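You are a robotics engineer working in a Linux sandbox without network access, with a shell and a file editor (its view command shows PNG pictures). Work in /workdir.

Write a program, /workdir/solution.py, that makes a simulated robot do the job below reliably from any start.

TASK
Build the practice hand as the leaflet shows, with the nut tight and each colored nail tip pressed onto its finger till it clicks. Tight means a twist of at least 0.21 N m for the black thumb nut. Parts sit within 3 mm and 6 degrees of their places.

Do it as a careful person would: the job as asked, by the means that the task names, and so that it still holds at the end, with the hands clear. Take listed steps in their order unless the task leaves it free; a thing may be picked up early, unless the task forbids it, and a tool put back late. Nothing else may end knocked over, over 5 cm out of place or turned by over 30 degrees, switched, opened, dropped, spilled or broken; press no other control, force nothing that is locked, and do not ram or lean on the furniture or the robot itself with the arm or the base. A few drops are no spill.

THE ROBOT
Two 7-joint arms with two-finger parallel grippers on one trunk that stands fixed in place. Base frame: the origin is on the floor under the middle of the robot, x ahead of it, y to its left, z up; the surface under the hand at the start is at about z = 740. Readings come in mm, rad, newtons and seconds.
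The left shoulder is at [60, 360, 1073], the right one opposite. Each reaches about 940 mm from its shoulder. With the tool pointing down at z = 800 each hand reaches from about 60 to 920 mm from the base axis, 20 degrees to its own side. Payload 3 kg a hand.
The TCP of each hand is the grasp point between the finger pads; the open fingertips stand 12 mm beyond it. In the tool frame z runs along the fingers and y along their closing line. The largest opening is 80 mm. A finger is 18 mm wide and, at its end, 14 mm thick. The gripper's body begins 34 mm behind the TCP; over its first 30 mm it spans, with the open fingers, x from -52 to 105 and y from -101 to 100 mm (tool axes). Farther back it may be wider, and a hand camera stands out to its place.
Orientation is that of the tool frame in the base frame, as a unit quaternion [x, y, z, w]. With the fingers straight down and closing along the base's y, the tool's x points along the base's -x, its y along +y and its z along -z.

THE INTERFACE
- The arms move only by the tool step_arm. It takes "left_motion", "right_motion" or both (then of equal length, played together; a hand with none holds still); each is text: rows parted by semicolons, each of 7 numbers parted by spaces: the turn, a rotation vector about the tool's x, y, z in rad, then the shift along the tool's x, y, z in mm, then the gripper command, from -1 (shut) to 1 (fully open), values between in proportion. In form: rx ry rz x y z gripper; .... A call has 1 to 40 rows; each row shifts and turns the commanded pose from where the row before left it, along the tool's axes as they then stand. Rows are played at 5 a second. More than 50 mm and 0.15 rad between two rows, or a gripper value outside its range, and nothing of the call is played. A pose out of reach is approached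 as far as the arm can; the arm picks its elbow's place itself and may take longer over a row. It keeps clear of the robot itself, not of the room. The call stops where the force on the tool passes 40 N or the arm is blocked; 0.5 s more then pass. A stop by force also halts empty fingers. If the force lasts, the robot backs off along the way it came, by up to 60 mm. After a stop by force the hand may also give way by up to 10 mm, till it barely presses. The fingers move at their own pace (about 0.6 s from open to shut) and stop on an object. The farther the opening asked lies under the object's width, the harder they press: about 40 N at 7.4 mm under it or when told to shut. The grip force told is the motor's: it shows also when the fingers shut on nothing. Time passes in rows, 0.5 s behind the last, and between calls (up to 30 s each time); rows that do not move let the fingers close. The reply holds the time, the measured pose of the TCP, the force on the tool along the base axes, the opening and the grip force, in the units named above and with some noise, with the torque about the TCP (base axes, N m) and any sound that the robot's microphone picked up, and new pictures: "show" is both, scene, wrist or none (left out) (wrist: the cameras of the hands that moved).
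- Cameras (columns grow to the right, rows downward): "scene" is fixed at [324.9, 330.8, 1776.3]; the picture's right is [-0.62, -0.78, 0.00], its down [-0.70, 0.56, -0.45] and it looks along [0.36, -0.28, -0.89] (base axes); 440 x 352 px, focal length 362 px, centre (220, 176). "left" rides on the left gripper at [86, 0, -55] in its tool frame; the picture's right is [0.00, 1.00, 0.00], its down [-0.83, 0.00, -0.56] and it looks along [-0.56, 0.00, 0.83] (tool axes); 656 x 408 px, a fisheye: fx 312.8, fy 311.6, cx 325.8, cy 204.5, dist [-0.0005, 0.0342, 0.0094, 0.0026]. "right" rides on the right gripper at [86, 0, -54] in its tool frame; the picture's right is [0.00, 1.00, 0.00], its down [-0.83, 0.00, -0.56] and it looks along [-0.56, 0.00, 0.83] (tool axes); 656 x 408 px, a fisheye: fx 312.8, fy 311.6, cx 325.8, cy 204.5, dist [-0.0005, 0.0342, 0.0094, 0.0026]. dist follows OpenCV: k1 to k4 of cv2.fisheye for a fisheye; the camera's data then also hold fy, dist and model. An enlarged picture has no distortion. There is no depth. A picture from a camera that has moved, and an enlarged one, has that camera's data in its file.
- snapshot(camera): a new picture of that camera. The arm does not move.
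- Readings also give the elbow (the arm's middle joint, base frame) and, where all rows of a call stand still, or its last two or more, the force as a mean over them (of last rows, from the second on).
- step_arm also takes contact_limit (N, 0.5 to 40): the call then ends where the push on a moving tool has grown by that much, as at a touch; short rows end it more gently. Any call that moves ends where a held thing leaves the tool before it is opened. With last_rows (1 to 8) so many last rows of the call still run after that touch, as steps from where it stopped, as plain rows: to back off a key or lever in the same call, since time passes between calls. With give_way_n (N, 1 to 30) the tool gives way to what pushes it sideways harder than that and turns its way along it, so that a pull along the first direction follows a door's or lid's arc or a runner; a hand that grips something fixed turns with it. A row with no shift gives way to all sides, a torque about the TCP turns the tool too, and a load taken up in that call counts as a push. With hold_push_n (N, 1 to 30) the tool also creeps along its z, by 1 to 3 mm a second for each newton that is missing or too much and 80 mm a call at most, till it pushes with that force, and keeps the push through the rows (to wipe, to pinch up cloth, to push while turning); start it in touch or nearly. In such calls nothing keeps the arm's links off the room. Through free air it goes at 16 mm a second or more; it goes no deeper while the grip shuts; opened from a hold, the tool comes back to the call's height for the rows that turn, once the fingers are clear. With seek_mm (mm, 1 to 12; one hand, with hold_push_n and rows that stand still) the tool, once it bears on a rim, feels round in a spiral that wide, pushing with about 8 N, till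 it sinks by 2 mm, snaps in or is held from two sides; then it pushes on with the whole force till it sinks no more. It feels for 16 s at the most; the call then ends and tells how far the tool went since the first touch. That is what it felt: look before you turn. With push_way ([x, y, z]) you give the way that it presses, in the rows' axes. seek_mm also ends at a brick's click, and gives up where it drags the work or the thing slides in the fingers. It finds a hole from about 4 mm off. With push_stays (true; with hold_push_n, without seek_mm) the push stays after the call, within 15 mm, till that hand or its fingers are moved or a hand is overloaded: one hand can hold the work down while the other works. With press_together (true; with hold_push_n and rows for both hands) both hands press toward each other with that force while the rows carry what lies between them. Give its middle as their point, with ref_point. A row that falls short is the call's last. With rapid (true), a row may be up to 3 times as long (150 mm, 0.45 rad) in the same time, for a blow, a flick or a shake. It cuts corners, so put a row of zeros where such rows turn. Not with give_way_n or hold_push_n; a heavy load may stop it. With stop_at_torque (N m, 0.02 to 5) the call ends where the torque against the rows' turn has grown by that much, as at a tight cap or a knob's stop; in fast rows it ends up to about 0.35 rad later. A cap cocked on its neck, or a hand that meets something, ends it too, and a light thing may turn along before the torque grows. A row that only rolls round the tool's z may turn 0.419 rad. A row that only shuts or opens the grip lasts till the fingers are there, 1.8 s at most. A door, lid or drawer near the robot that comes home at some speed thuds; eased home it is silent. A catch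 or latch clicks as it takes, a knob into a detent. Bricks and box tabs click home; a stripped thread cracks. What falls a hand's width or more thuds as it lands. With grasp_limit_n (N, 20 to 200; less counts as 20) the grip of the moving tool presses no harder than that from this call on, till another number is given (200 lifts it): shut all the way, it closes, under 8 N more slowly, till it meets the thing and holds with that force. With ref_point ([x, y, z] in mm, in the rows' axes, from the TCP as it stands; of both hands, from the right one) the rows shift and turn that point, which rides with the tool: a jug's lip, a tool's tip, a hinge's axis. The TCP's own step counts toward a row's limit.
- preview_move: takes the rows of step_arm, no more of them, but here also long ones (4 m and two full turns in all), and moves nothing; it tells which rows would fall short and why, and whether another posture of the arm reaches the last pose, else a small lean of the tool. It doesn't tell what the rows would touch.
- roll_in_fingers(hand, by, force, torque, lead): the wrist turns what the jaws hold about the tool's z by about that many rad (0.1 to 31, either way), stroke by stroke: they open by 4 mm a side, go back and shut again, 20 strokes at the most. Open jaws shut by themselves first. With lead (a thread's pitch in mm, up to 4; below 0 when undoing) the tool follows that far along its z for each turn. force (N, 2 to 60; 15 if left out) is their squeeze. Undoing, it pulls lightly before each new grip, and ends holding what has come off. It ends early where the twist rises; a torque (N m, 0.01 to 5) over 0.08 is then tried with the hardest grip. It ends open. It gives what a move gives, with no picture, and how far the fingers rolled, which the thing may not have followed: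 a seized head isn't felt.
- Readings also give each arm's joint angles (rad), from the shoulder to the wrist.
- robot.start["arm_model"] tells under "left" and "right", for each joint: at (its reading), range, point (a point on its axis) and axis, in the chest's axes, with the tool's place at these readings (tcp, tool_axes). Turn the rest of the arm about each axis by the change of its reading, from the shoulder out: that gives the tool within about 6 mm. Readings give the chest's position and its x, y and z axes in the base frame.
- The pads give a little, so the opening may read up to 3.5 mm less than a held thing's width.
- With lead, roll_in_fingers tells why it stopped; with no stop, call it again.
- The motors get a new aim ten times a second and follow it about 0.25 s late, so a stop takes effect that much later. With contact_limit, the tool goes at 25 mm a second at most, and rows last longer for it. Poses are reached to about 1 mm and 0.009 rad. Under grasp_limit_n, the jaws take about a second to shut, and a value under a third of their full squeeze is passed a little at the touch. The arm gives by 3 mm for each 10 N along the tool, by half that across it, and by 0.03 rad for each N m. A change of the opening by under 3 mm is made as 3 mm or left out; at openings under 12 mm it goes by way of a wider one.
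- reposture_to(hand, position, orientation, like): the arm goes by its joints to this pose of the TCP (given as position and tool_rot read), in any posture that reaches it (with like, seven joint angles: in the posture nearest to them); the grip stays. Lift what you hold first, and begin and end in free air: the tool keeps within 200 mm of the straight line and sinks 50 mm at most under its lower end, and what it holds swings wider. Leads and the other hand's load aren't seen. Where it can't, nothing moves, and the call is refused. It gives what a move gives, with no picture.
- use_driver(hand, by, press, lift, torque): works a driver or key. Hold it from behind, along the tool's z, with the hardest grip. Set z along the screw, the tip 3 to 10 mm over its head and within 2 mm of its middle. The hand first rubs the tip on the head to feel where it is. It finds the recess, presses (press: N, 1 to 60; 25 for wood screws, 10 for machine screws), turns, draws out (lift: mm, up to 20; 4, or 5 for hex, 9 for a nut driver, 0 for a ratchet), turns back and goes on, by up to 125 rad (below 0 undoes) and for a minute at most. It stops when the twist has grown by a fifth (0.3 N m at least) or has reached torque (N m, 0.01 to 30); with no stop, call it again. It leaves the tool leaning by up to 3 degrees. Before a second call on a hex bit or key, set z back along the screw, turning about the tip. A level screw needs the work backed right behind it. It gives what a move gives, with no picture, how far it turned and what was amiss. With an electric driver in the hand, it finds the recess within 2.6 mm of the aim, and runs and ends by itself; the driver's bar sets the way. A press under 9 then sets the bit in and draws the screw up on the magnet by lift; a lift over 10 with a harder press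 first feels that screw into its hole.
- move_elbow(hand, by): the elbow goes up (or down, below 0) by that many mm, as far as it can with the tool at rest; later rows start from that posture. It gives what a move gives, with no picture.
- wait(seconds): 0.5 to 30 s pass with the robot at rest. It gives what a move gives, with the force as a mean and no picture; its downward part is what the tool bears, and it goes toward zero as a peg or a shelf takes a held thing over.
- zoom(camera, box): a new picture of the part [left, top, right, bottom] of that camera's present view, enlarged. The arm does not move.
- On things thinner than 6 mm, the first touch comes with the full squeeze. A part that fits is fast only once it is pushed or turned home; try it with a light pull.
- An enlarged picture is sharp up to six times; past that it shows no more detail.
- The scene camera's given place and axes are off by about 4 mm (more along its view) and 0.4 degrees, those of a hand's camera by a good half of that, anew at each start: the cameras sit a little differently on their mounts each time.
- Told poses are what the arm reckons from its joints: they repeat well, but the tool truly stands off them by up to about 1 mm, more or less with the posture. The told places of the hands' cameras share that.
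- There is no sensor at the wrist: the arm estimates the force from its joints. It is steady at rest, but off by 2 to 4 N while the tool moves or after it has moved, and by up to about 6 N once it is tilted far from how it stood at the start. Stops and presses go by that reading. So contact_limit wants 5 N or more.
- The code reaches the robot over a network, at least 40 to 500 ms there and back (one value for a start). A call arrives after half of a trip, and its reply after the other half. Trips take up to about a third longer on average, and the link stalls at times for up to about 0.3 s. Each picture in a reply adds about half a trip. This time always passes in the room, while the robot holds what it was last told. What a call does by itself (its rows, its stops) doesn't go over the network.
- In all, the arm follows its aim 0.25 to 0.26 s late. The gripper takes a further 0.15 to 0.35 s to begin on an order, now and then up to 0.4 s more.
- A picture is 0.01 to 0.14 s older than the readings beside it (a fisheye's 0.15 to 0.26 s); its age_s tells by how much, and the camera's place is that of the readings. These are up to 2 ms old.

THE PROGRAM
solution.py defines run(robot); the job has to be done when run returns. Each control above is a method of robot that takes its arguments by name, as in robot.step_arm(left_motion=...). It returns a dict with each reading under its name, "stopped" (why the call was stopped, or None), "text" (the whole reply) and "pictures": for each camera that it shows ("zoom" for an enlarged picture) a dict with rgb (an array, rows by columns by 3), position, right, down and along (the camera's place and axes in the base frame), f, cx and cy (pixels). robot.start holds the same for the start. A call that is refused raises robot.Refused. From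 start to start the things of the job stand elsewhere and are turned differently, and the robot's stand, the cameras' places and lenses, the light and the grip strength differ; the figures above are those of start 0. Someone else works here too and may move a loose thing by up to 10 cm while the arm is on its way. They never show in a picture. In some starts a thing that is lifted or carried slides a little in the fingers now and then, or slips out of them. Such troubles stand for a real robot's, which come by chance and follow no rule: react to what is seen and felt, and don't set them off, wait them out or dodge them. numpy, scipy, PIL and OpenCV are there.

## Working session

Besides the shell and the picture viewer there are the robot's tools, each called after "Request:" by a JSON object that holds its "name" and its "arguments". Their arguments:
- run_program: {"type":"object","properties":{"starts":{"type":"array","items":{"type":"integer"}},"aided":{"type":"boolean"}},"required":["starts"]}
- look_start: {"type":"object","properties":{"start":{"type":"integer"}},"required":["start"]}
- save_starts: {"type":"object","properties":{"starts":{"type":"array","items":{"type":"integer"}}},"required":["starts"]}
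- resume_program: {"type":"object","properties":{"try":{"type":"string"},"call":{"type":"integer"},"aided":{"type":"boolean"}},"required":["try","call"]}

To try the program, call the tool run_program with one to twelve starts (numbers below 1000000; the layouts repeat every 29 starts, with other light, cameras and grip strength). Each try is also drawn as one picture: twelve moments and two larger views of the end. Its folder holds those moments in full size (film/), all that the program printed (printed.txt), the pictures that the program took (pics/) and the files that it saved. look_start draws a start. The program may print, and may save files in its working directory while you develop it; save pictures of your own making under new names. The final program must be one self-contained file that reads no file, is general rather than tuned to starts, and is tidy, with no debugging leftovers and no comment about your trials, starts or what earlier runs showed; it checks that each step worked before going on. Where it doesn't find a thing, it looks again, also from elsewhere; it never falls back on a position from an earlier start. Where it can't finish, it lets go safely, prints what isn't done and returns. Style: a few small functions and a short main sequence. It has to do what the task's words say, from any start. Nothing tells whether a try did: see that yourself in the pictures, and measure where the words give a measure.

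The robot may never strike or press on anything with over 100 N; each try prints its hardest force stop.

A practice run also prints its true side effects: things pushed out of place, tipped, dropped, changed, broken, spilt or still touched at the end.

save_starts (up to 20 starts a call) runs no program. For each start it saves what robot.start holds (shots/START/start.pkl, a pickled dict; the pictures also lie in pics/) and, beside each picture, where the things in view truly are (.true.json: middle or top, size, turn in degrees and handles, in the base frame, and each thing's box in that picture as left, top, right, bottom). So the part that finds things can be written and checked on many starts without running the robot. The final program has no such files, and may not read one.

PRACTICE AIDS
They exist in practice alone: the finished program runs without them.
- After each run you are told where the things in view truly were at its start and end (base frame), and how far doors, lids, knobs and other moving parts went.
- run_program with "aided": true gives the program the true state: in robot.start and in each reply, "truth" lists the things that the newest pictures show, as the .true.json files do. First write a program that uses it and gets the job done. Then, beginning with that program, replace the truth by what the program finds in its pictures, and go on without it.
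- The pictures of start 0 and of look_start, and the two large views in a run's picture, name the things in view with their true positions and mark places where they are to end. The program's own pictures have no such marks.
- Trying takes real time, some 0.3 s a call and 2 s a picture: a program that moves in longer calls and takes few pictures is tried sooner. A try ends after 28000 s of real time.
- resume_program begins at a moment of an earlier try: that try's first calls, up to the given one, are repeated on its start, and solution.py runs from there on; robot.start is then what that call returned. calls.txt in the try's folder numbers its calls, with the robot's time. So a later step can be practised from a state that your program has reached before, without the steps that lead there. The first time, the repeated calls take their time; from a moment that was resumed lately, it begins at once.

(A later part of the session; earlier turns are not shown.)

```bash
cd /workdir; cat src/e_arm.py src/f_bench.py
```

```text
# ---------------------------------------------------------------- one arm

TIP = 12.3   # how far the jaws' tips stand beyond the TCP
GIVE = .3    # how far the arm gives along the tool for each newton
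GRIPPER_BODY = [box((-33, 33), (-101, 101), (34, 100)), box((-105, 52), (-26, 26), (34, 100)),
                box((-70, 70), (-70, 70), (100, 330))]


def jaw_boxes(opening):
    half = opening / 2
    return [piece * (1, side, 1) for side in (1, -1) for piece in (box((-9, 9), (half, half + 14.5), (-TIP, 8)),
                                                                   box((-11, 11), (half + 8, half + 38), (8, 34)))]


def collides(pose, opening, points, margin):
    """Whether any of the points lies within the margin of the gripper; the jaws get a third of it."""
    local = apply(inv(pose), points[norm(points[:, :2] - pose[:2, 3], axis=1) < 250])
    return any(np.all((local > piece.min(0) - gap) & (local < piece.max(0) + gap), axis=1).any()
               for pieces, gap in ((jaw_boxes(opening), margin / 3), (GRIPPER_BODY, margin)) for piece in pieces)


def lowest(pose, pieces):
    return apply(pose, np.vstack(pieces))[:, 2].min()


class Arm:
    def __init__(self, robot, side):
        self.robot, self.side, self.reply = robot, side, robot.start
        self.outward = 1 if side == 'left' else -1
        self.shoulder = np.add(robot.start['chest position'], robot.start['arm_model'][side]['point'][0])
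        self.mount = Body(Shape(), CAMERA)
        self.opening = 80
        self.held = None   # the part in the jaws, with its pose in the gripper's frame
        self.aim = None    # where the last move was to end, if it ran through
        self.heard = ''

    def read(self, name):
        return self.reply[f'{self.side}_{name}']

    @property
    def pose(self):
        tool = frame(*self.read('position'))
        tool[:3, :3] = Rotation.from_quat(self.read('tool_rot')).as_matrix()
        return tool @ TOOL

    def wrist_zero(self, pose):
        """The heading at this place in which the last joint is in the middle of its range."""
        x, y, _ = pose[:3, 3] - self.shoulder
        return np.degrees(np.arctan2(y, x)) - 45 * self.outward

    def spare_reach(self, pose):
        """How much farther the arm could stretch; negative also where the wrist cannot turn so."""
        if abs(wrap(heading(pose) - self.wrist_zero(pose))) > 155 or pose[1, 3] * self.outward < -260:
            return -np.inf
        x, y, z = apply(inv(pose), self.shoulder)
        return 711 - np.hypot(np.hypot(x, y) - 88, z - 207)

    def stop(self, pose):
        """The pose as place, tilt and heading, with the heading inside the wrist's range."""
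        yaw = self.wrist_zero(pose) + wrap(heading(pose) - self.wrist_zero(pose))
        return np.r_[vector(pose @ frame(rz=-yaw))[:5], yaw]

    def path(self, start, stops, step):
        """Poses row by row from the start through these stops."""
        for a, b in zip([self.stop(start), *stops], stops):
            count = int(np.ceil(max(norm((b - a)[:3]) / step, norm((b - a)[3:]) / 7) - .01))
            for stop in np.linspace(a, b, count + 1)[1:]:
                yield frame(*stop[:5]) @ frame(rz=stop[5])

    def play(self, rows, **options):
        """Plays rows of turns and shifts in the tool's axes; tells whether they ran to their end."""
        for first in range(0, len(rows), 40):
            text = ';'.join(' '.join(f'{value:.5f}' for value in (*row, self.opening / 40 - 1))
                            for row in rows[first:first + 40])
            self.reply = self.robot.step_arm(**{f'{self.side}_motion': text}, **options)
            self.heard += self.reply.get('heard') or ''
            if self.reply['stopped']:
                break
        if self.held and (self.read('finger_force') < 5 or self.read('width') < 5):
            pose, self.held = self.pose @ self.held.pose, None
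            raise Lost('it slipped out of the jaws', pose)
        return not self.reply['stopped']

    def move(self, *poses, step=40, onward=False, **options):
        """Goes through the poses; onward, it does not make up for what the last move fell short."""
        rows, here = [], self.aim if onward and self.aim is not None else self.pose
        for pose in self.path(here, [self.stop(pose) for pose in poses], step):
            shift = vector(inv(here @ TOOL) @ pose @ TOOL)
            rows.append([*np.radians(shift[3:]), *shift[:3]])
            here = pose
        through = self.play(rows + [[0] * 6], **options)
        self.aim = here if through else None
        return through

    def straighten(self):
        """Brings the elbow back over the shoulder if it has wandered round."""
        if abs(self.read('joint angles')[2]) > .6:
            log('ELBOW',self.side,self.read('elbow'),self.read('joint angles')) #D
            with suppress(self.robot.Refused):
                self.reply = self.robot.reposture_to(hand=self.side, position=self.read('position'), orientation=self.read('tool_rot'),
                                                     like=self.robot.start[f'{self.side}_joint angles'])
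            log('  now',self.read('elbow'),self.read('joint angles'),self.read('position'),self.reply['stopped']) #D

    def set_jaws(self, opening):
        self.opening = min(opening, 80)
        self.play([[0] * 6])

    def let_go(self, opening=0):
        """Opens the jaws, at least a little, and draws them back."""
        self.held = None
        self.set_jaws(max(opening, self.read('width') + 3.5))
        self.move(self.pose @ frame(z=40), step=6)

    def jaws(self):
        return Body(jaws_shape(self.read('width')), self.pose)

    def snapshot(self):
        return View(self.robot.snapshot(camera=self.side)['pictures'][self.side], self.read('position'), self.mount)

    def zoom(self, points=None):
        """An enlarged picture of these points, or of the middle of the view."""
        low, high = np.array([124., 0]), np.array([532., 408])
        if points is not None:
            pixels = project(self.robot.start['pictures'][self.side], apply(inv(self.pose @ self.mount.pose), points))
            pixels = pixels.clip((60, 0), (596, 408))
            middle, half = (pixels.min(0) + pixels.max(0)) / 2, np.clip(np.ptp(pixels, axis=0).max() / 2 + 15, 50, 204)
            low, high = (middle - half).clip(0), np.minimum(middle + half, (656, 408))
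        reply = self.robot.zoom(camera=self.side, box=[*map(float, low), *map(float, high)])
        return View(reply['pictures']['zoom'], self.read('position'), self.mount)


# ---------------------------------------------------------------- the bench: what lies where, and getting about

PARTS = ['palm', *FINGERS, 'cover', 'nut', *NAILS]
ROLLS = {'palm': (0,), 'cover': (0,), 'nut': (0, 90, 180), **dict.fromkeys(FINGERS, range(0, 360, 45)),
         **dict.fromkeys(NAILS, (0, 180))}   # to try on a fallen part
LOOSE_HEIGHT = 30   # no loose part stands higher
OUTLOOKS = (0, 0), (110, -130), (-60, -60)   # shifts of the parked arms, to see the table from elsewhere


def centre(body):
    return apply(body.pose, body.shape.middle)


def outline(body):
    return apply(body.pose, body.shape.cloud)


def around(point, radius):
    return [(max(low, at - radius), min(high, at + radius)) for at, (low, high) in zip(point, WORK_AREA)]


def likeliest(hits):
    return [pose for _, pose in sorted(hits, key=lambda hit: -hit[0])]


def variants(name, pose):
    """The pose, and others near it that the part's colours leave open."""
    if name in ('palm', 'cover'):
        return [pose @ frame(x, y) for x, y in product((0, -10, 10), repeat=2)]
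    middle, turns = SHAPES[name].middle, (0, -9, 9) if name in FINGERS else range(0, 360, 30)
    return [pose @ frame(*middle, rz=turn) @ frame(*-middle) for turn in turns]


def best_fit(view, shape, poses, doubt, others):
    """The body that suits the picture best when fitted from each of these poses, or None."""
    bodies = [Body(shape, pose, doubt) for pose in poses]
    for body in bodies:
        locate(view, [body, *others])
    return max(bodies, key=lambda body: body.support, default=None)


def socket_shows(view, nail):
    """Whether the picture has a dark hole where this nail tip's socket is."""
    pixels = (view.pixels(apply(nail.pose, circle(0, radius, 0))).astype(np.float32) for radius in (1.2, 4))
    hole, face = (cv2.remap(view.rgb, ring[None], None, cv2.INTER_LINEAR).mean() for ring in pixels)
    log('  socket %.2f'%(hole/face)) #D
    return bool(hole < .75 * face)


def fit_any_way_up(view, name, pose, others):
    """The part near this pose, however it has rolled; one that seems nearly level is taken to be level."""
    shape, doubt = SHAPES[name], (2.5, 2.5, 2.5, 10, 6, 8 if name in NAILS else 4)
    fits = [best_fit(view, shape, [start @ shape.rolled(roll) for start in variants(name, pose)], doubt, others)
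            for roll in ROLLS[name]]
    fits = [best_fit(view, shape, [part.pose], (1, 1, 2.5, 8, 3, 2), others) for part in fits]
    part = fits[socket_shows(view, fits[1])] if name in NAILS else max(fits, key=lambda part: part.support)
    tilt = np.degrees(np.cross(part.pose[:3, 2], (0, 0, np.sign(part.pose[2, 2]))))
    if norm(tilt) > (14 if name in NAILS else 4):
        return part
    flat = best_fit(view, shape, [frame(*centre(part), *tilt) @ frame(*-centre(part)) @ part.pose], (1, 1, 2.5, .01, .01, 2), others)
    return flat if flat.support > part.support - .12 else part


def triangulate(part, first, second, twin, floors, table):
    """Settles how far the part lies from the first view by its twin in the second; close over a floor, it lies on that."""
    eye, other_eye = first.camera[:3, 3], second.camera[:3, 3]
    sight = centre(part) - eye
    farther = np.linalg.lstsq(np.column_stack([sight, other_eye - centre(twin)]), other_eye - eye)[0][0] - 1
    points = outline(part) + farther * sight
    foot = points[points[:, 2] < points[:, 2].min() + 2].mean(0)
    under = (norm((floors - foot)[:, :2], axis=1) < 5) & (floors[:, 2] < foot[2] + 10)
    gap = points[:, 2].min() - floors[under, 2].max(initial=table)
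    log('  gap %.1f'%gap,vector(inv(part.pose)@twin.pose)[3:]) #D
    part.pose = frame(*sight * (farther - (abs(gap) < 5) * gap / sight[2])) @ part.pose


def colour_shows(view, part):
    """Whether the picture has the part's main colour where the part is taken to be."""
    pixels = view.pixels(outline(part))[None].astype(np.float32)
    log('  colour %.2f'%cv2.remap(view.colours[part.shape.marks[0][0]], pixels, None, cv2.INTER_LINEAR).mean()) #D
    return cv2.remap(view.colours[part.shape.marks[0][0]], pixels, None, cv2.INTER_LINEAR).mean() > .15


def overlaps(part, other):
    """Whether more than a corner of the part would lie inside the other body."""
    points = apply(inv(other.pose), outline(part))
    depth = np.min([(points @ hull.equations[:, :3].T + hull.equations[:, 3]).max(1) for hull in other.shape.hulls], axis=0)
    return np.mean(depth < -3) > .1


class Bench:
    def __init__(self, robot):
        self.arms = [Arm(robot, 'left'), Arm(robot, 'right')]
        self.table = 740
        self.placed = {}                  # the leaflet, the rack, the stand and the parts built in so far
        self.guesses = {}                 # where each loose part may lie, the likeliest pose first
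        self.upset = set()                # the parts that may not stand upright
        self.clutter = np.zeros((0, 3))   # points just over the table where something lies
        self.fumbles = 0                  # how many grasps in a row have come to nothing
        self.misses = Counter()           # how often each part has not gone in

    def known(self, but=None):
        """The things in place, as bodies that a fit leaves where they are."""
        return [Body(body.shape, body.pose) for name, body in self.placed.items() if name != but]

    def assembly(self):
        """Points on the rack, the stand and all that is built on that."""
        return np.vstack([outline(body) for name, body in self.placed.items() if name != 'leaflet'])

    def anchor(self, view, hiders):
        """Moves the assembly to where this picture shows the stand: an arm's errors differ from posture to posture."""
        stand = Body(SHAPES['stand'], self.placed['stand'].pose, (1.5, 1.5, 1.5, .01, .01, .4))
        locate(view, [stand, *hiders, *self.known('stand')])
        change = stand.pose @ inv(self.placed['stand'].pose)
        for name in set(self.placed) - {'leaflet', 'rack'} if stand.support > .6 else ():
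            self.placed[name].pose = change @ self.placed[name].pose

    def headroom(self, arm, pose, points):
        """How far the gripper has to rise from this pose for it and its load to pass over what is under them."""
        lifts = [0]
        for piece in (*jaw_boxes(arm.opening), *GRIPPER_BODY, *([outline(arm.held)] if arm.held else [])):
            corners = apply(pose, piece)
            low, high = corners.min(0), corners.max(0)
            under = np.all((points[:, :2] > low[:2] - 25) & (points[:, :2] < high[:2] + 25), axis=1)
            lifts.append(points[under, 2].max(initial=self.table + LOOSE_HEIGHT) + 10 - low[2])
        return max(lifts)

    def cramped(self, arm, places):
        """How far these places are too near the leaflet, or too far from the shoulder, to turn the gripper freely."""
        ahead = apply(inv(self.placed['leaflet'].pose), places)
        return np.maximum(ahead[:, 0] - ahead[:, 2] / 2 + 105, norm((places - arm.shoulder)[:, :2], axis=1) - 780)

    def detour(self, arm, start, end):
        """Stops on a way that takes the load over as little but bare table as it can."""
        corners = np.array([start[:2], end[:2], (400, -550), (800, 550)])
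        stops = np.vstack([start[:3], end[:3], grid(*zip(corners.min(0), corners.max(0)), start[2], 25)])
        things = np.vstack([self.clutter, self.assembly()])
        busy = KDTree(things[:, :2]).query(stops[:, :2])[0] < np.ptp(arm.held.shape.cloud[:, 0]) / 3 + 20
        close = KDTree(self.assembly()[:, :2]).query(stops[:, :2])[0] < 80
        cost = 1 + 2 * close + 8 * busy + 80 * (self.cramped(arm, stops) > 0)
        lengths = distance_matrix(stops[:, :2], stops[:, :2]) + .01
        _, onward = dijkstra(lengths * (lengths < 60) * (cost + cost[:, None]), indices=1, return_predecessors=True)
        way = [0]
        while way[-1] != 1:
            way.append(onward[way[-1]])
        return [np.r_[stops[k, :2], stop[2:]] for k, stop in zip(way, np.linspace(start, end, len(way)))]

    def travel(self, arm, goal):
        """Takes the gripper over everything to the goal."""
        for other in self.arms:
            if other is not arm:
                self.park(other)
        ends = [arm.stop(arm.pose), arm.stop(goal)]
        for end in ends:
            end[0] -= np.clip(self.cramped(arm, end[None, :3])[0], 0, 200)
        step, points = 20 if arm.held else 40, self.assembly()
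        route = [arm.pose, *arm.path(arm.pose, [*(self.detour(arm, *ends) if arm.held else ends), arm.stop(goal)], step)]
        if not arm.move(*(raised(pose, self.headroom(arm, pose, points)) for pose in route), goal, step=step + 5):
            raise Lost(f'the {arm.side} arm was stopped on its way')

    def park(self, arm, shift=(0, 0)):
        home = frame(460 + shift[0], (420 + shift[1]) * arm.outward, self.table + 350)
        if norm(arm.pose[:3, 3] - home[:3, 3]) > 20:
            up = raised(arm.pose, max(0, self.table + 150 - arm.pose[2, 3]))
            arm.move(up, frame(min(0, 660 - up[0, 3])) @ up, home, step=48)
            arm.straighten()

    def look(self, arm):
        view = arm.snapshot()
        view.colours = colour_maps(view, self.table)
        return view

    def note_clutter(self, view, area, bodies):
        points = grid(*area, self.table + 9, 3)
        points = points[in_sight(view, points, bodies, 3)]
        column, row = view.pixels(points).round().astype(int).T
        low, high = np.transpose(area)
        outside = np.any((self.clutter[:, :2] < low) | (self.clutter[:, :2] > high), axis=1)
        self.clutter = np.vstack([self.clutter[outside], points[view.colours['table'][row, column] < .2]])

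    def survey(self, shift):
        """Looks over the table with both hands' cameras, and tells whether the stand and the leaflet are known."""
        for arm in self.arms:
            self.park(arm, shift)
        looks = [(self.look(arm), arm.jaws()) for arm in self.arms]
        for name, height, yaws, doubt in (('leaflet', 0, range(-36, 37, 3), (4, 15, .1, .1, .3, 2)),
                                          ('stand', STAND_HEIGHT, range(0, 360, 4), (5, 7, 1, .01, .01, 2))):
            if name not in self.placed:
                fits = [best_fit(view, SHAPES[name], [pose], doubt, [jaws]) for view, jaws in looks
                        for _, pose in spot([view], SHAPES[name], self.table + height, self.known(), yaws=yaws)]
                best = max(fits, key=lambda body: body.support, default=None)
                if best is None or best.support < .7:
                    return False
                self.placed[name] = best
        for name in set(PARTS) - set(self.placed):
            height = self.table + POST_HEIGHT * (name in NAILS)
            self.guesses[name] = likeliest(hit for view, jaws in looks
                                           for hit in spot([view], SHAPES[name], height, [jaws, *self.known()]))
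        for (view, jaws), side in zip(looks, ((0, WORK_AREA[1][1]), (WORK_AREA[1][0], 0))):
            self.note_clutter(view, (WORK_AREA[0], side), [jaws, *self.known()])
        return True

    def calibrate(self, arm, turn):
        """Finds how the camera sits on the gripper, from the jaws and from the stand seen from two sides."""
        stand, scenes = self.placed['stand'], []
        arm.mount.pose = CAMERA
        for yaw, opening in ((0, 80), (-120 * arm.outward, 40)):
            arm.opening = opening
            self.travel(arm, frame(*apply(stand.pose, (-40, 10, 120)), rz=yaw + turn * arm.outward))
            view, jaws = arm.zoom(), arm.jaws()
            seen = Body(jaws.shape, view.gripper, (2.5, 2.5, 2.5, 0, 0, 0))
            locate(view, [seen])
            arm.mount.pose = inv(seen.pose) @ view.camera
            jaws.pose, stand.doubt = view.gripper, (3, 3, 2, .01, .01, 1)
            locate(view, [stand, jaws])
            scenes.append((view, [stand, jaws]))
        arm.mount.doubt = (3, 3, 3, .25, .25, .25)
        for _ in range(2):
            fit(scenes, {stand: stand.pose, arm.mount: CAMERA})
        self.table = stand.pose[2, 3] - STAND_HEIGHT
        log('cal',arm.side,vector(inv(CAMERA)@arm.mount.pose),vector(stand.pose),stand.support,seen.support) #D
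        return min(stand.support, seen.support) > .6

    def vantage(self, point):
        """Takes the nearer arm to where its camera looks down on the point."""
        arm = min(self.arms, key=lambda arm: norm(point[:2] - arm.shoulder[:2]))
        way = (arm.shoulder - point) * (1, 1, 0) / norm((arm.shoulder - point)[:2])
        for back in range(0, 200, 15):
            pose = frame(*back * way) @ frame(point[0] - 25, point[1], self.table + 150)
            if arm.spare_reach(pose) > 0 and not collides(pose, 80, outline(self.placed['leaflet']), 20):
                break
        arm.opening = 80
        self.travel(arm, pose)
        return arm

    def inspect(self, name, guess):
        """Looks from near by for a part that stands upright round where it was thought to be."""
        shape, point = SHAPES[name], apply(guess, SHAPES[name].middle)
        arm = self.vantage(point)
        view, area, others = self.look(arm), around(point, 130), [arm.jaws(), *self.known()]
        for _, pose in spot([view], shape, guess[2, 3], others, area)[:2]:
            near = arm.zoom(apply(pose, shape.cloud))
            part = best_fit(near, shape, variants(name, pose), (2, 2, .5, .01, .01, 8 if name in NAILS else 3), others)
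            if part.support > (.85 if name in NAILS else .6):
                self.note_clutter(view, area, [part, *others])
                return part
        return None

    def whereabouts(self, name, guess, views):
        """Level poses near which a fallen part may lie: where its colours show, the lower the likelier, and under the guess."""
        shape, plain, things = SHAPES[name], [copy(view) for view in views], self.assembly()
        for view in plain:
            view.colours = {**view.colours, 'table': 1 - view.colours[shape.marks[0][0]]}
        area, poses = around(apply(guess, shape.middle), 130), []
        for pose in likeliest((merit - height / 300, pose) for height in range(0, 56, 6)
                              for merit, pose in spot(plain, shape, self.table + height, self.known(), area)):
            if all(norm((pose - other)[:2, 3]) > 25 for other in poses):
                poses.append(pose)
        under = KDTree(apply(guess, shape.cloud)[:, :2]).query(things[:, :2])[0] < 3
        floor = np.percentile([*things[under, 2], self.table], 93)   # thin pins do not hold it up
        return [*poses[:3], frame(*guess[:2, 3], floor, rz=heading(guess))]

    def examine(self, name, guess):
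        """Looks from two places for a part that may have fallen and lie any way up on anything."""
        shape, point = SHAPES[name], apply(guess, SHAPES[name].middle)
        arm = self.vantage(point)
        first, views, fits = arm.pose, [self.look(arm)], []
        hiders = [Body(body.shape, raised(body.pose, -3)) for body in self.known()]   # what it lies on does not hide it
        arm.move(frame(y=np.copysign(75, arm.shoulder[1] - first[1, 3])) @ first)
        views.append(self.look(arm))
        for pose in self.whereabouts(name, guess, views):
            if all(part.support < .75 for part, _ in fits):
                near = arm.zoom(apply(pose, shape.cloud))
                part = fit_any_way_up(near, name, pose, [arm.jaws(), *hiders])
                if part.support > .55 and colour_shows(views[1], part):
                    fits.append((part, near))
        arm.move(first)
        floors = np.vstack([outline(body) for thing, body in self.placed.items() if thing in ('stand', 'rack')])
        for part, near in sorted(fits, key=lambda pair: -pair[0].support):
            again, sight = arm.zoom(outline(part)), centre(part) - near.camera[:3, 3]
            depths = [frame(*share * sight) @ part.pose for share in (0, -.06, .06, -.12, .12)]
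            twin = best_fit(again, shape, depths, (3, 3, 3, 2, 2, 2), [arm.jaws(), *hiders])
            triangulate(part, near, again, twin, floors, self.table)
            log('EXAMINE',name,vector(part.pose),'sup %.2f %.2f'%(part.support,twin.support),[k for k,b in self.placed.items() if overlaps(part,b)]); truth(name,part.pose) #D
            possible = outline(part)[:, 2].min() > self.table - 4 and not any(overlaps(part, body) for body in self.known())
            if possible and part.support * twin.support > .42:
                self.note_clutter(views[0], around(point, 130), [part, arm.jaws(), *self.known()])
                return part
        return None

    def on_post(self, name, part):
        return name in NAILS and part.pose[2, 2] > .9 and abs(part.pose[2, 3] - self.table - POST_HEIGHT) < 2.5

    def note_rack(self, nail):
        """Takes the rack to lie under a nail tip on a post: the nearest post, or at first the middle one."""
        along = (inv(self.placed.get('rack', nail).pose) @ nail.pose)[1, 3]
        post = np.clip(round(along / POST_SPACING), -2, 2)
        self.placed['rack'] = Body(SHAPES['rack'], nail.pose @ frame(0, -post * POST_SPACING, -POST_HEIGHT))
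        log('RACK',post,along,vector(self.placed['rack'].pose)) #D

    def find(self, name):
        for shift in (None, *OUTLOOKS):
            if shift is not None:
                self.survey(shift)
                self.guesses[name].append(self.placed['stand'].pose @ frame(-50))
                self.upset.add(name)
            while self.guesses[name]:
                part = (self.examine if name in self.upset else self.inspect)(name, self.guesses[name].pop(0))
                if part:
                    self.guesses[name].insert(0, part.pose)
                    if self.on_post(name, part):
                        self.note_rack(part)
                    return part
        raise Failed('it is nowhere to be seen')
```

```bash
cd /workdir; cat src/a_base.py; cat src/x_hooks.py; cat src/y_full.py; cat dev.py; cat meas.py; cat lg.sh; cat ed.py
```

```text
"""Builds the practice hand: palm, five fingers, cover, nut and five nail tips.

Lengths are in mm and angles in degrees.  A pose is a 4x4 matrix.  The pose of a gripper is kept with z up
and x pointing from its camera to its jaws, so that the identity means "straight down, camera on the near side".
"""
from collections import Counter
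from contextlib import suppress
from copy import copy
from dataclasses import dataclass, field
from functools import cached_property
from itertools import islice, product

import cv2
import numpy as np
from numpy.linalg import inv, norm
from scipy.sparse.csgraph import dijkstra
from scipy.spatial import ConvexHull, KDTree, distance_matrix
from scipy.spatial.transform import Rotation


class Failed(Exception):
    """A step that cannot be finished."""


class Lost(Exception):
    """A part is not, or no longer, where it was taken to be; a pose after the reason tells where to look for it."""


# ---------------------------------------------------------------- poses

def frame(x=0, y=0, z=0, rx=0, ry=0, rz=0):
    """The pose made of a shift and a rotation vector."""
    pose = np.eye(4)
    pose[:3, :3] = Rotation.from_rotvec([rx, ry, rz], degrees=True).as_matrix()
    pose[:3, 3] = x, y, z
    return pose


def vector(pose):
    """The six numbers that frame() makes this pose from."""
    return np.r_[pose[:3, 3], Rotation.from_matrix(pose[:3, :3]).as_rotvec(degrees=True)]


def apply(pose, points):
    return np.asarray(points, float) @ pose[:3, :3].T + pose[:3, 3]


def heading(pose):
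    return np.degrees(np.arctan2(pose[1, 0] - pose[0, 1], pose[0, 0] + pose[1, 1]))


def wrap(angle):
    return (angle + 180) % 360 - 180


def raised(pose, by):
    return frame(z=by) @ pose


TOOL = frame(ry=180)
CAMERA = np.array([[0, .8269, .5623, -85.6], [1, 0, 0, 0], [0, .5623, -.8269, 54.5], [0, 0, 0, 1]])


# ======== dev hooks
import sys, pickle, time, traceback
np.set_printoptions(precision=2,suppress=True,linewidth=220)
_LOG=open('log.txt','a'); _N=[0,0]; _TAG=['']
def log(*a): print('[%d]'%_N[1],*a,file=_LOG,flush=True)
def _name(b): return next((k for k,s in SHAPES.items() if s is b.shape),'jaws' if b.shape.lines else 'mount')
_locate=locate
def note(view,bodies,before=None):
    if not hasattr(view,'n'):
        _N[0]+=1; view.n=_N[0]; view.fits=[]; p=view.picture
        cv2.imwrite('v%03d.png'%view.n,np.asarray(p['rgb'])[:,:,::-1])
    view.fits.append([(_name(b),p0,b.pose,b.doubt,b.support,abs(b.shape.lines[0][0,1])*2-19.2 if _name(b)=='jaws' else 0) for b,p0 in zip(bodies,before or [b.pose for b in bodies])])
    pickle.dump(dict(pic={k:v for k,v in view.picture.items() if k!='rgb'},gripper=view.gripper,mount=view.mount.pose,fits=view.fits,tag=_TAG[0]),open('v%03d.pkl'%view.n,'wb'))
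_Q=[0]
def locate(view,bodies):
    before=[b.pose for b in bodies]; _locate(view,bodies); note(view,bodies,before)
    if not _Q[0]:
      for b,p0 in zip(bodies,before):
        if any(b.doubt): log('  fit v%d'%view.n,_name(b),'moved',vector(inv(p0)@b.pose),'at',vector(b.pose),'sup %.2f'%b.support)
_best_fit=best_fit
def best_fit(view,shape,poses,doubt,others):
    _Q[0]=1; b=_best_fit(view,shape,poses,doubt,others); _Q[0]=0
    if b: note(view,[b,*others]); log('  best v%d'%view.n,_name(b),'of',len(poses),'at',vector(b.pose),'sup %.2f'%b.support)
    return b
_TR={}
_TN={'palm':'practice hand palm','cover':'practice hand cover','nut':'black thumb nut','thumb':'practice thumb',**{k:'practice %s finger'%k for k in('index','middle','ring','little')},**{c:c+' nail tip' for c in NAILS}}
def truth(name,pose):
    t=_TR.get(_TN[name])
    if t:
        s=SHAPES[name]; V=np.vstack(s.solids+s.blocks); c=apply(pose,(V.min(0)+V.max(0))/2)
        log('   TRUTH',name,'mine-true',c-t['centre'],'yaw %.1f'%wrap(heading(pose)-t['yaw']-90),'tilt',t['tilt'],'true',t['centre'],t['yaw'],t['foot_top_z'])
class Spy:
    def __init__(s,r): s.r=r; s.start=r.start; s.Refused=r.Refused
    def __getattr__(s,k):
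        def f(**kw):
            out=getattr(s.r,k)(**kw); _N[1]+=1
            for t in out.get('truth') or []: _TR[t['name']]=t
            h='left' if 'left_motion' in kw or kw.get('hand')=='left' else 'right'
            if k in('step_arm','roll_in_fingers'):
                extra={a:b for a,b in out.items() if not a.startswith(('left','right','chest','pictures','text','time_s','stopped','stops so','truth'))}
                opt={a:b for a,b in kw.items() if 'motion' not in a}
                if out['stopped'] or opt or extra or 'sound' in out['text'] or 'heard' in out['text']: log('   ',k,h,opt,'t',out['time_s'],out[h+'_position'],'F',out[h+'_force'],'w',out[h+'_width'],'STOP',out['stopped'],extra)
                s.last=out
            with open('texts.txt','a') as t: print('[%d]'%_N[1],k,{a:str(b)[:60] for a,b in kw.items()},'\n',out.get('text','') if k!='zoom' else '',file=t)
            return out
        return f
def dump(bench,tag):
    pickle.dump(dict(table=bench.table,placed={k:b.pose for k,b in bench.placed.items()},guesses=bench.guesses,clutter=bench.clutter,arms=[(a.mount.pose,a.opening,a.held and (_name(a.held),a.held.pose)) for a in bench.arms]),open('state_%s.pkl'%tag,'wb')); log('STATE',tag)
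def restore(bench,f):
    s=pickle.load(open(f,'rb')); bench.table=s['table']; bench.placed={k:Body(SHAPES[k],p) for k,p in s['placed'].items()}; bench.guesses=s['guesses']; bench.clutter=s['clutter']
    for a,(m,o,h) in zip(bench.arms,s['arms']): a.mount.pose=m; a.opening=o; a.held=h and Body(SHAPES[h[0]],h[1])
def resumed(robot,state,start):
    spy=Spy(robot); s0=pickle.load(open('/workdir/shots/%d/start.pkl'%start,'rb')); spy.start={**s0,**{k:v for k,v in robot.start.items() if k not in('pictures','arm_model')}}
    bench=Bench(spy); restore(bench,'/workdir/runs/'+state); return spy,bench
def save(view,tag):
    _TAG[0]=tag; view.n=_N[0]=_N[0]+1; p=view.picture
    cv2.imwrite('v%03d.png'%view.n,np.asarray(p['rgb'])[:,:,::-1])
    pickle.dump(dict(pic={k:v for k,v in p.items() if k!='rgb'},gripper=view.gripper,mount=view.mount.pose,fits=[[]],tag=tag),open('v%03d.pkl'%view.n,'wb')); view.fits=[]
def tb():
    e=sys.exc_info(); return repr(e[1])[:120]+' @ '+' > '.join('%s:%d'%(f.name,f.lineno) for f in traceback.extract_tb(e[2]))
_run=run
def _end(bench):
    if 'pink' in bench.placed: log('DONE')
def run(robot):
    try: _run(Spy(robot))
    except Exception: log('CRASH',tb()); raise
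import glob,pickle,json,time,sys,os
for f in sorted(glob.glob('/workdir/src/[a-w]_*.py')): exec(compile(open(f).read(),f,'exec'))
np.set_printoptions(precision=2,suppress=True,linewidth=200)
def log(*a): pass
def truth(*a): pass
def ld(f): return pickle.load(open(f,'rb'))
def mk(f,mount=None):
    p=ld(f); v=View(p,p['pose'][:3,3] if 'pose' in p else p['tcp'],mount or Body(None,CAMERA.copy())); v.name=f; return v
def draw(v,bodies,marks=False):
    im=np.ascontiguousarray(np.asarray(v.picture['rgb'])[:,:,::-1]).copy()
    for b in bodies:
        if not (b.shape.lines or b.shape.solids): continue
        for u in v.pixels(apply(b.pose,edges(v,b,bodies)[0])): cv2.circle(im,(int(u[0]*16),int(u[1]*16)),14,(0,255,0) if any(b.doubt) else (255,255,0),-1,cv2.LINE_AA,4)
    im=im[::-1,::-1].copy(); cv2.putText(im,getattr(v,'name','')[-30:]+' '+' '.join('%.2f'%b.support for b in bodies if any(b.doubt)),(3,14),0,.55,(0,255,255),1); return im
def show(ims,cols=3,f='v/m.png',s=1):
    H=max(i.shape[0] for i in ims);W=max(i.shape[1] for i in ims)
    M=np.zeros((H*((len(ims)+cols-1)//cols),W*cols,3),np.uint8)
    for k,i in enumerate(ims): M[k//cols*H:k//cols*H+i.shape[0],k%cols*W:k%cols*W+i.shape[1]]=i
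    cv2.imwrite(f,cv2.resize(M,None,fx=s,fy=s,interpolation=cv2.INTER_AREA))
TN={'palm':'practice hand palm','cover':'practice hand cover','nut':'black thumb nut','thumb':'practice thumb',**{k:'practice %s finger'%k for k in('index','middle','ring','little')},**{c:c+' nail tip' for c in NAILS}}
def true_pose(T,n):
    t=T[TN[n]]; c=t['centre']; yaw=t['yaw']+90; s=SHAPES[n]; V=np.vstack(s.solids+s.blocks); m=(V.min(0)+V.max(0))/2
    return frame(c[0],c[1],758 if n in NAILS else 740,rz=yaw)@frame(-m[0],-m[1])
def jawmount(d,s):
    v=mk(d+'/jawz_%s.pkl'%s); b=Body(jaws_shape(v.picture['width']),v.gripper.copy(),(3,3,3,.01,.01,.01)); locate(v,[b]); return Body(None,inv(b.pose)@v.gripper@CAMERA)
def pic(f,mount=None):
    """View from a run's pics/NNN_x.png"""
    p=json.load(open(f[:-4]+'.json')); p['rgb']=cv2.imread(f)[:,:,::-1]
    cam=np.eye(4); cam[:3,:3]=Rotation.from_matrix(np.column_stack([p[a] for a in('right','down','along')])).as_matrix(); cam[:3,3]=p['position']
    v=View(p,(cam@inv(CAMERA))[:3,3],Body(None,CAMERA.copy() if mount is None else mount)); v.name=f; return v
def bench_from(f,start=5):
    s=ld(f)
    class R: pass
    R.start=ld('shots/%d/start.pkl'%start)
    b=Bench(R); b.table=s['table']; b.placed={k:Body(SHAPES[k],p) for k,p in s['placed'].items()}; b.guesses=s['guesses']; b.clutter=s['clutter']
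    for a,(m,o,h) in zip(b.arms,s['arms']): a.mount.pose=m; a.opening=o; a.held=h and Body(SHAPES[h[0]],h[1])
    return b
def vload(d,n,k=-1,before=False):
    s=ld('%s/v%03d.pkl'%(d,n)); p=dict(s['pic']); p['rgb']=cv2.imread('%s/v%03d.png'%(d,n))[:,:,::-1]
    v=View(p,s['gripper'][:3,3],Body(Shape(),s['mount'])); v.name='%s v%d %s'%(d[-12:],n,s['tag'])
    bs=[]
    for nm,p0,p1,db,sup,op in s['fits'][k]:
        b=Body(jaws_shape(op) if nm=='jaws' else SHAPES[nm],p0 if before else p1,db,sup); b.name=nm; bs.append(b)
    return v,bs
from dev import *
order='palm cover thumb index middle ring little nut teal red pink purple orange'.split()
class B: placed={'stand':Body(SHAPES['stand'],np.eye(4))}
def mid(n):
    s=SHAPES[n]; V=np.vstack(s.solids+s.blocks); return (V.min(0)+V.max(0))/2
rows={}
for l in open(sys.argv[1]):
    s,r=l.split(' ',1); rows[s]={n:np.array(x.split(),float) for n,x in zip(order,r.split('|'))}
nom={n:np.r_[apply(seat(B,n),mid(n))[:2],heading(seat(B,n))-90] for n in order}
rel={s:{n:v-np.r_[r['nut'][:2],0] for n,v in r.items()} for s,r in rows.items()}
for n in order: print('%7s'%n,'model',nom[n],'mean',np.mean([r[n] for r in rel.values()],0),'median',np.median([r[n] for r in rel.values()],0))
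print('offset from place in the stand frame (mm / deg)'); print('  ',*['%10s'%n for n in order if n!='nut'])
for s,r in rel.items(): print(s,*['%5.1f/%+4.1f'%(norm((r[n]-nom[n])[:2]),wrap((r[n]-nom[n])[2])) for n in order if n!='nut'])
print('offset from place on its base')
def P(v): return frame(v[0],v[1],rz=v[2])
for s,r in rel.items():
    out=[]
    for n in order[1:]:
        if n=='nut': continue
        b='palm' if n=='cover' else base_of(n); d=vector(inv(inv(P(nom[b]))@P(nom[n]))@inv(P(r[b]))@P(r[n])); out.append('%5.1f/%+4.1f'%(norm(d[:2]),d[5]))
    print(s,' '*10,*out)
#!/bin/bash
# lg.sh run [from]: compact log
sed -e 's/stopped in row \([0-9]*\) ([a-z]* hand): /r\1 /' -e 's/; the commanded pose.*//' -e 's/the force on the tool changed by as much as was asked/contact/' -e 's/(the readings are from after the stop)//' -e 's/  */ /g' -e "s/{'contact_limit': \([0-9]*\)}/cl\1/" -e 's/step_arm //' runs/$1/log.txt | tail -n +${2:-1} | cut -c1-220
def sub(f,a,b):
    s=open(f).read(); assert s.count(a)==1,(f,a,s.count(a)); open(f,'w').write(s.replace(a,b))
def between(f,a,b,new):
    s=open(f).read(); i=s.index(a); j=s.index(b,i); open(f,'w').write(s[:i]+new+s[j:])
A,B,C,D,E,F,G,H=['src/%s.py'%n for n in 'a_base b_shapes c_fit d_spot e_arm f_bench g_pick h_build'.split()]
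```

```bash
cd /workdir; for d in runs/034_* runs/036_*; do grep -H -A3 -E "lower (palm|cover|nut)" $d/log.txt | grep -E "lower" | sed 's/held.*//' ; done | awk '{print}' | sed 's/runs\///; s/\/log.txt//' | cut -c1-150
```

```text
034_start41:[80] lower palm 1.4 left [-0.3   0.54  0.2  -0.07  0.03  0.02] 
034_start41:[215] lower cover 1.4 left [-0.14  0.48  0.54  0.13  0.05 -0.06] 
034_start41:[236] lower nut 1.4 left [ 0.    0.13  7.5  -0.18  0.07 -0.38] 
034_start42:[36] lower palm 1.4 left [-0.34 -0.27 -0.16  0.03  0.12 -0.21] 
034_start42:[182] lower cover 1.4 left [-0.73  0.62  0.76 -0.07  0.09  0.09] 
034_start42:[203] lower nut 1.4 left [ 0.33 -0.32  7.57 -0.19  0.08  0.08] 
034_start43:[53] lower palm 1.4 left [ 0.13  0.44 -0.01  0.14  0.23 -0.25] 
034_start43:[188] lower cover 1.4 left [-0.46 -0.39  2.47 -0.03 -0.19 -0.29] 
034_start43:[198] lower cover 1.9 left [-0.35  0.32  0.98  0.11  0.23  0.14] 
034_start43:[220] lower nut 1.4 left [ 0.63  0.06  6.99 -0.17 -0.14 -0.24] 
034_start44:[102] lower palm 1.4 left [-0.25  0.56  0.09 -0.06  0.06 -0.11] 
034_start44:[303] lower cover 1.4 left [-0.58  0.16  0.63 -0.13 -0.1   0.03] 
034_start44:[339] lower nut 1.4 left [-0.11  0.17  7.82  0.15  0.19 -0.17] 
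034_start45:[56] lower palm 1.4 left [-0.11  0.33  5.89 -0.07  0.22  0.05] 
034_start45:[66] lower palm 1.9 left [-0.31  0.31  0.08  0.03  0.16 -0.42] 
034_start45:[214] lower cover 1.4 left [-0.18  0.24  8.4  -0.06 -0.12 -0.16] 
034_start45:[224] lower cover 1.9 left [-0.77  0.71  0.48 -0.03  0.2  -0.13] 
034_start45:[262] lower nut 1.4 left [ 0.17 -0.09  7.82  0.04  0.31  0.16] 
034_start46:[35] lower palm 1.4 left [-0.18  0.03  0.31 -0.31 -0.12  0.15] 
034_start46:[184] lower cover 1.4 left [-0.32 -0.12  0.99  0.04 -0.05 -0.43] 
034_start46:[206] lower nut 1.4 left [-0.08 -0.09  7.14 -0.18 -0.15  0.15] 
034_start47:[39] lower palm 1.4 left [-0.37  0.5  -0.13  0.09  0.14 -0.3 ] 
034_start47:[206] lower cover 1.4 left [-1.   -0.12  0.49  0.1   0.16  0.23] 
034_start47:[241] lower nut 1.4 left [ 0.39 -0.11  7.42  0.13  0.02  0.18] 
034_start48:[36] lower palm 1.4 left [-0.21 -0.32  0.02  0.03 -0.1   0.07] 
034_start48:[183] lower cover 1.4 left [-1.11  0.23  0.65  0.05  0.07 -0.16] 
034_start48:[204] lower nut 1.4 left [ 0.74  0.27  6.85 -0.06 -0.22  0.05] 
034_start58:[34] lower palm 1.4 left [ 0.15  0.98 -0.14  0.01  0.1  -0.2 ] 
034_start58:[204] lower cover 1.4 left [ 0.08  0.51  0.56 -0.04  0.22 -0.23] 
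034_start58:[225] lower nut 1.4 left [ 0.4   0.11  7.19  0.37 -0.22 -0.03] 
034_start59:[84] lower palm 1.4 left [ 0.7   0.11  0.5   0.12 -0.4   0.3 ] 
034_start59:[266] lower cover 1.4 left [-0.26  0.03  0.6  -0.2   0.2   0.03] 
034_start59:[290] lower nut 1.4 left [-0.1   0.17  7.9  -0.21 -0.06  0.31] 
034_start60:[39] lower palm 1.4 left [-0.17 -0.07 -0.15 -0.07 -0.16  0.22] 
034_start60:[207] lower cover 1.4 left [-0.91  0.98  1.13 -0.17  0.26 -0.36] 
034_start60:[228] lower nut 1.4 left [ 0.15 -0.18  7.23  0.24 -0.46  0.1 ] 
034_start61:[34] lower palm 1.4 left [-0.28  0.77 -0.21 -0.38 -0.09 -0.03] 
034_start61:[193] lower cover 1.4 left [-0.    0.74  0.14  0.14  0.16 -0.15] 
034_start61:[214] lower nut 1.4 left [ 0.03  0.1   7.26 -0.18 -0.04 -0.22] 
036_start20:[48] lower palm 1.4 left [-0.26 -0.35 -0.09  0.21  0.13 -0.1 ] 
036_start20:[230] lower cover 1.4 left [-0.17  0.54  0.96  0.12  0.01  0.22] 
036_start20:[251] lower nut 1.4 left [ 0.85  0.    6.78  0.18  0.22 -0.1 ] 
036_start22:[49] lower palm 1.4 left [-0.32  0.52  0.17  0.03  0.01  0.28] 
036_start22:[196] lower cover 1.4 left [-0.37  0.28  0.95  0.05  0.36 -0.17] 
036_start22:[217] lower nut 1.4 left [-0.17 -0.05  7.64  0.11  0.37 -0.1 ] 
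036_start24:[55] lower palm 1.4 left [-0.2   0.44 -0.05 -0.04  0.16 -0.34] 
036_start24:[199] lower cover 1.4 left [-0.67  0.45  0.65  0.08 -0.02 -0.28] 
036_start24:[221] lower nut 1.4 left [ 0.11  0.03  7.53 -0.17  0.15  0.01] 
036_start43:[53] lower palm 1.4 left [ 0.02  0.33 14.26  0.18  0.01 -0.21] 
036_start43:[63] lower palm 1.9 left [-0.27  0.1   0.11 -0.15  0.11 -0.16] 
036_start43:[262] lower cover 1.4 left [-1.11  0.63  0.92 -0.03  0.4  -0.21] 
036_start43:[284] lower nut 1.4 left [ 0.17 -0.1   6.65 -0.08 -0.03  0.  ] 
036_start48:[35] lower palm 1.4 left [ 0.17  0.36 -0.23 -0.1  -0.09  0.02] 
036_start48:[178] lower cover 1.4 left [-1.02  0.61  0.94 -0.07 -0.09 -0.13] 
036_start48:[199] lower nut 1.4 left [ 0.19  0.59  7.75 -0.09  0.2   0.05] 
036_start62:[66] lower palm 1.4 left [0.01 0.21 9.66 0.17 0.02 0.1 ] 
036_start62:[76] lower palm 1.9 left [ 0.03 -0.35  3.45 -0.07  0.27  0.22] 
036_start62:[86] lower palm 2.4 left [ 0.08 -0.75 25.85 -0.06  0.17  0.24] 
036_start62:[115] lower palm 1.4 left [ 0.17  0.08 -0.35  0.05 -0.03 -0.09] 
036_start62:[269] lower cover 1.4 left [-0.81  0.76 11.44 -0.08  0.12 -0.18] 
036_start62:[279] lower cover 1.9 left [-1.61  0.63  1.13  0.    0.18 -0.4 ] 
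036_start62:[300] lower nut 1.4 left [0.37 0.03 6.72 0.36 0.34 0.1 ] 
036_start63:[34] lower palm 1.4 left [ 0.38  0.93 -0.07  0.01  0.14 -0.38] 
036_start63:[171] lower cover 1.4 left [-0.69  0.58  1.4   0.04 -0.05 -0.04] 
036_start63:[192] lower nut 1.4 left [ 1.01  0.75  7.47  0.08 -0.05 -0.1 ] 
036_start64:[69] lower palm 1.4 left [-0.3   0.54  7.21  0.39  0.05  0.03] 
036_start64:[79] lower palm 1.9 left [ 0.05  0.51 -0.17 -0.2   0.08 -0.4 ] 
036_start64:[223] lower cover 1.4 left [-0.36  0.34  0.72  0.08  0.09 -0.27] 
036_start64:[244] lower nut 1.4 left [-0.53  0.3   7.62 -0.1  -0.05  0.15] 
```

```bash
cd /workdir; ./lg.sh 036_start43 | grep -v best | grep -n -E "=====|LOST|DRAG|ASIDE|TRANSFER|HAND|EXAMINE|lower" | cut -c1-200 | tail -80
```

```text
68:[68] ===== build_in index
80:[86] lower index 1.4 left [ 0. -0.54 0.46 -0.02 -0.03 -0. ] held [ -27.73 0.02 -13.9 -0.52 0.09 -179.94]
92:[91] ===== build_in thumb
104:[107] lower thumb 1.4 left [-0.12 -0.57 -0.41 -0.08 0.04 0.11] held [ -29.9 -0.14 -13.91 0.03 0.17 -179.6 ]
123:[115] ===== build_in little
135:[132] lower little 1.4 left [-0.26 0.21 -0.79 0.23 -0.01 0.31] held [-23.68 0.06 -14.28 0.12 0.06 179.85]
147:[137] ===== build_in ring
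153:[148] LOST ring it slipped out of the jaws
156:[155] EXAMINE ring [ 519.96 -127.22 750.65 85.63 -31.78 -30.3 ] sup 0.89 0.96 []
158:[155] TRANSFER ring left roll 90 grip [-64. 5.04 9.93 -77.92 0. 0. ] there [0.09 1.04 4.89 0. 0. 0. ] open 26
167:[165] ASIDE ring [ 525.61 -136.89 749.06 58.18 -15.59 -27.22] roll 60 drop 3.2
174:[178] EXAMINE ring [ 524.7 -138.98 745.72 55.79 -15.42 -27.86] sup 0.93 0.95 []
176:[178] TRANSFER ring left roll 57 grip [-64. 3.66 12.48 -45.25 0. 0. ] there [ 0.02 1.04 4.89 -0. 0. 0. ] open 33
183:[187] ASIDE ring [ 523.55 -140.46 746.28 22.84 -6.12 -29.58] roll 23 drop 4.1
188:[199] EXAMINE ring [ 522.7 -138.31 740.94 0. 0. -26.67] sup 0.96 0.95 []
201:[213] lower ring 1.4 left [-0.31 -0.06 -0.09 0.18 0.07 -0.11] held [ -65.87 -0.18 -17.06 3.8 0.16 -179.77]
213:[218] ===== build_in middle
225:[236] lower middle 1.4 left [ 0. -0.12 -0.34 0.05 0.13 0.15] held [ -70.13 -0.18 -14.41 -0.63 0.13 -179.8 ]
237:[241] ===== build_in cover
252:[262] lower cover 1.4 left [-1.11 0.63 0.92 -0.03 0.4 -0.21] held [ 31.25 0.21 -13.73 -2.14 -0.17 -179.7 ]
262:[267] ===== build_in nut
275:[284] lower nut 1.4 left [ 0.17 -0.1 6.65 -0.08 -0.03 0. ] held [ 0.08 -0.05 -15.29 -0.32 0.09 19.99]
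296:[293] ===== build_in red
303:[304] LOST red it slipped out of the jaws
307:[311] EXAMINE red [532.39 116.02 740.94 0. -0. -60.88] sup 0.94 0.96 []
309:[311] DRAG red left press 2 pose [522.24 121.68 760.8 0. 0. 0. ] way [-40. 0. 0.]
316:[322] EXAMINE red [508.61 115.53 740.94 -0. -0. -60.37] sup 0.99 0.99 []
330:[336] lower red 1.4 left [0.86 0.71 1.38 0.11 0.15 0.04] held [ 2.16 0.02 -12.64 -0. 0.48 -0.04]
345:[344] ===== build_in teal
359:[361] lower teal 1.4 left [ 0.56 -0.33 1.63 -0.03 -0.06 -0.4 ] held [ 2.34 -0.06 -11.49 0.22 0.23 0.27]
373:[368] ===== build_in orange
380:[379] LOST orange it slipped out of the jaws
384:[386] EXAMINE orange [664.54 370.11 740.94 -0. 0. -3.94] sup 0.99 1.00 []
391:[394] LOST orange it slipped out of the jaws
395:[401] EXAMINE orange [476.89 70.67 748.59 159.35 83.71 0. ] sup 0.96 0.99 []
397:[401] HAND orange left
412:[417] ASIDE orange [475.36 -14.49 743.6 0. 0. 0. ] roll 0 drop 2.7
422:[432] EXAMINE orange [474.39 -14. 740.94 0. 0. 1.65] sup 1.00 1.00 []
436:[447] lower orange 1.4 left [ 0.03 -0.93 1.21 -0.03 0.1 -0.02] held [ 1.99 -0.02 -13.62 0.05 0.85 0.07]
458:[458] ===== build_in purple
467:[470] LOST purple it slipped out of the jaws
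471:[477] EXAMINE purple [476.83 179.97 748.59 165.33 71.19 0. ] sup 0.97 0.99 []
473:[477] HAND purple left
490:[494] ASIDE purple [475.36 43.44 743.77 0. 0. 0. ] roll 0 drop 2.8
494:[497] LOST purple it slipped out of the jaws
501:[512] EXAMINE purple [535.46 314.55 744.87 16.62 -9.27 175.86] sup 0.82 0.97 []
517:[527] lower purple 1.4 left [ 0.14 -0.91 1.28 0. 0.02 0.42] held [ 0.26 0.18 -16. 0.37 12.76 0.25]
528:[533] LOST purple it slipped out of the jaws
532:[540] EXAMINE purple [584.47 32.68 779.21 -0. -0. 19.22] sup 0.98 1.00 []
534:[540] DRAG purple left press 2 pose [571.35 30.56 799.08 0. 0. 0. ] way [-34.64 -20. 0. ]
541:[551] EXAMINE purple [583.75 32.98 779.99 -0. -0. 35.55] sup 1.00 0.99 []
543:[551] DRAG purple left press 2 pose [571.48 29.23 799.85 0. 0. 0. ] way [-38.64 -10.35 0. ]
550:[562] EXAMINE purple [581.29 34.42 784.65 37.61 6.41 57.86] sup 0.76 0.74 []
552:[562] DRAG purple left press 0 pose [ 603.52 33.92 801.66 -0. -0. -165. ] way [-54.09 -14.49 0. ]
559:[573] EXAMINE purple [586.29 31.06 777.67 -19.57 -8.57 41.03] sup 1.00 0.96 []
561:[573] DRAG purple left press 2 pose [574.43 24.24 798.08 0. 0. 30. ] way [-28.28 -28.28 0. ]
568:[585] EXAMINE purple [583.63 33.77 777.84 -0. 0. 53.01] sup 0.99 0.99 []
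570:[585] DRAG purple left press 2 pose [572.97 26.79 797.7 0. 0. 15. ] way [-38.64 -10.35 0. ]
577:[597] EXAMINE purple [585.32 31.76 778.25 -0.02 0. 47.91] sup 0.95 1.00 []
579:[597] DRAG purple left press 2 pose [574.9 23.46 798.11 0. 0. 30. ] way [-38.64 -10.35 0. ]
586:[608] EXAMINE purple [584.06 33.19 779.82 -0. -0. 31.91] sup 1.00 1.00 []
588:[608] DRAG purple left press 2 pose [571.56 29.77 799.69 0. 0. 0. ] way [-38.64 -10.35 0. ]
595:[619] EXAMINE purple [582.68 33.06 780.24 -0. -0. 38.26] sup 0.99 1.00 []
597:[619] DRAG purple left press 2 pose [570.59 29.06 800.11 0. 0. 0. ] way [-38.64 -10.35 0. ]
604:[630] EXAMINE purple [585.74 31.36 777.93 -0.02 -0.01 43.09] sup 0.95 1.00 []
606:[630] DRAG purple left press 2 pose [574.95 23.45 797.8 0. 0. 30. ] way [-34.64 -20. 0. ]
613:[641] EXAMINE purple [583.72 31.73 779.36 -0.08 -0.03 39.73] sup 0.91 1.00 []
615:[641] DRAG purple left press 2 pose [571.73 27.6 799.23 0. 0. 0. ] way [-38.64 -10.35 0. ]
622:[652] EXAMINE purple [583.01 31.77 780.38 -0.1 -0.04 41.95] sup 0.89 1.00 []
624:[652] DRAG purple left press 2 pose [571.18 27.46 800.25 0. 0. 0. ] way [-38.64 -10.35 0. ]
631:[663] EXAMINE purple [584.1 31.36 779.46 -11.89 -3.95 47.42] sup 1.00 1.00 []
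637:[671] LOST purple the jaws did not get it
641:[678] EXAMINE purple [583.11 32.4 780.69 -14.26 -4.75 52.36] sup 1.00 1.00 []
649:[687] LOST purple the jaws did not get it
653:[694] EXAMINE purple [581.78 36.41 780.38 -0.01 -0.02 30.53] sup 0.93 1.00 []
655:[694] DRAG purple left press 2 pose [569.19 33.13 800.25 0. 0. 0. ] way [-38.64 10.35 0. ]
662:[705] EXAMINE purple [581.51 36.92 780.95 -0. -0. 12.97] sup 0.99 1.00 []
676:[719] lower purple 1.9 left [ 0.81 -0.17 1.06 -0.33 -0.12 0.3 ] held [ 2.75 -0.03 -12.93 0.01 0.62 0.23]
698:[730] ===== build_in pink
712:[747] lower pink 1.4 left [ 0.42 -1.36 0.82 0.12 0.01 -0.09] held [ 2.61 -0.05 -12.52 0.18 0.47 0.34]
```

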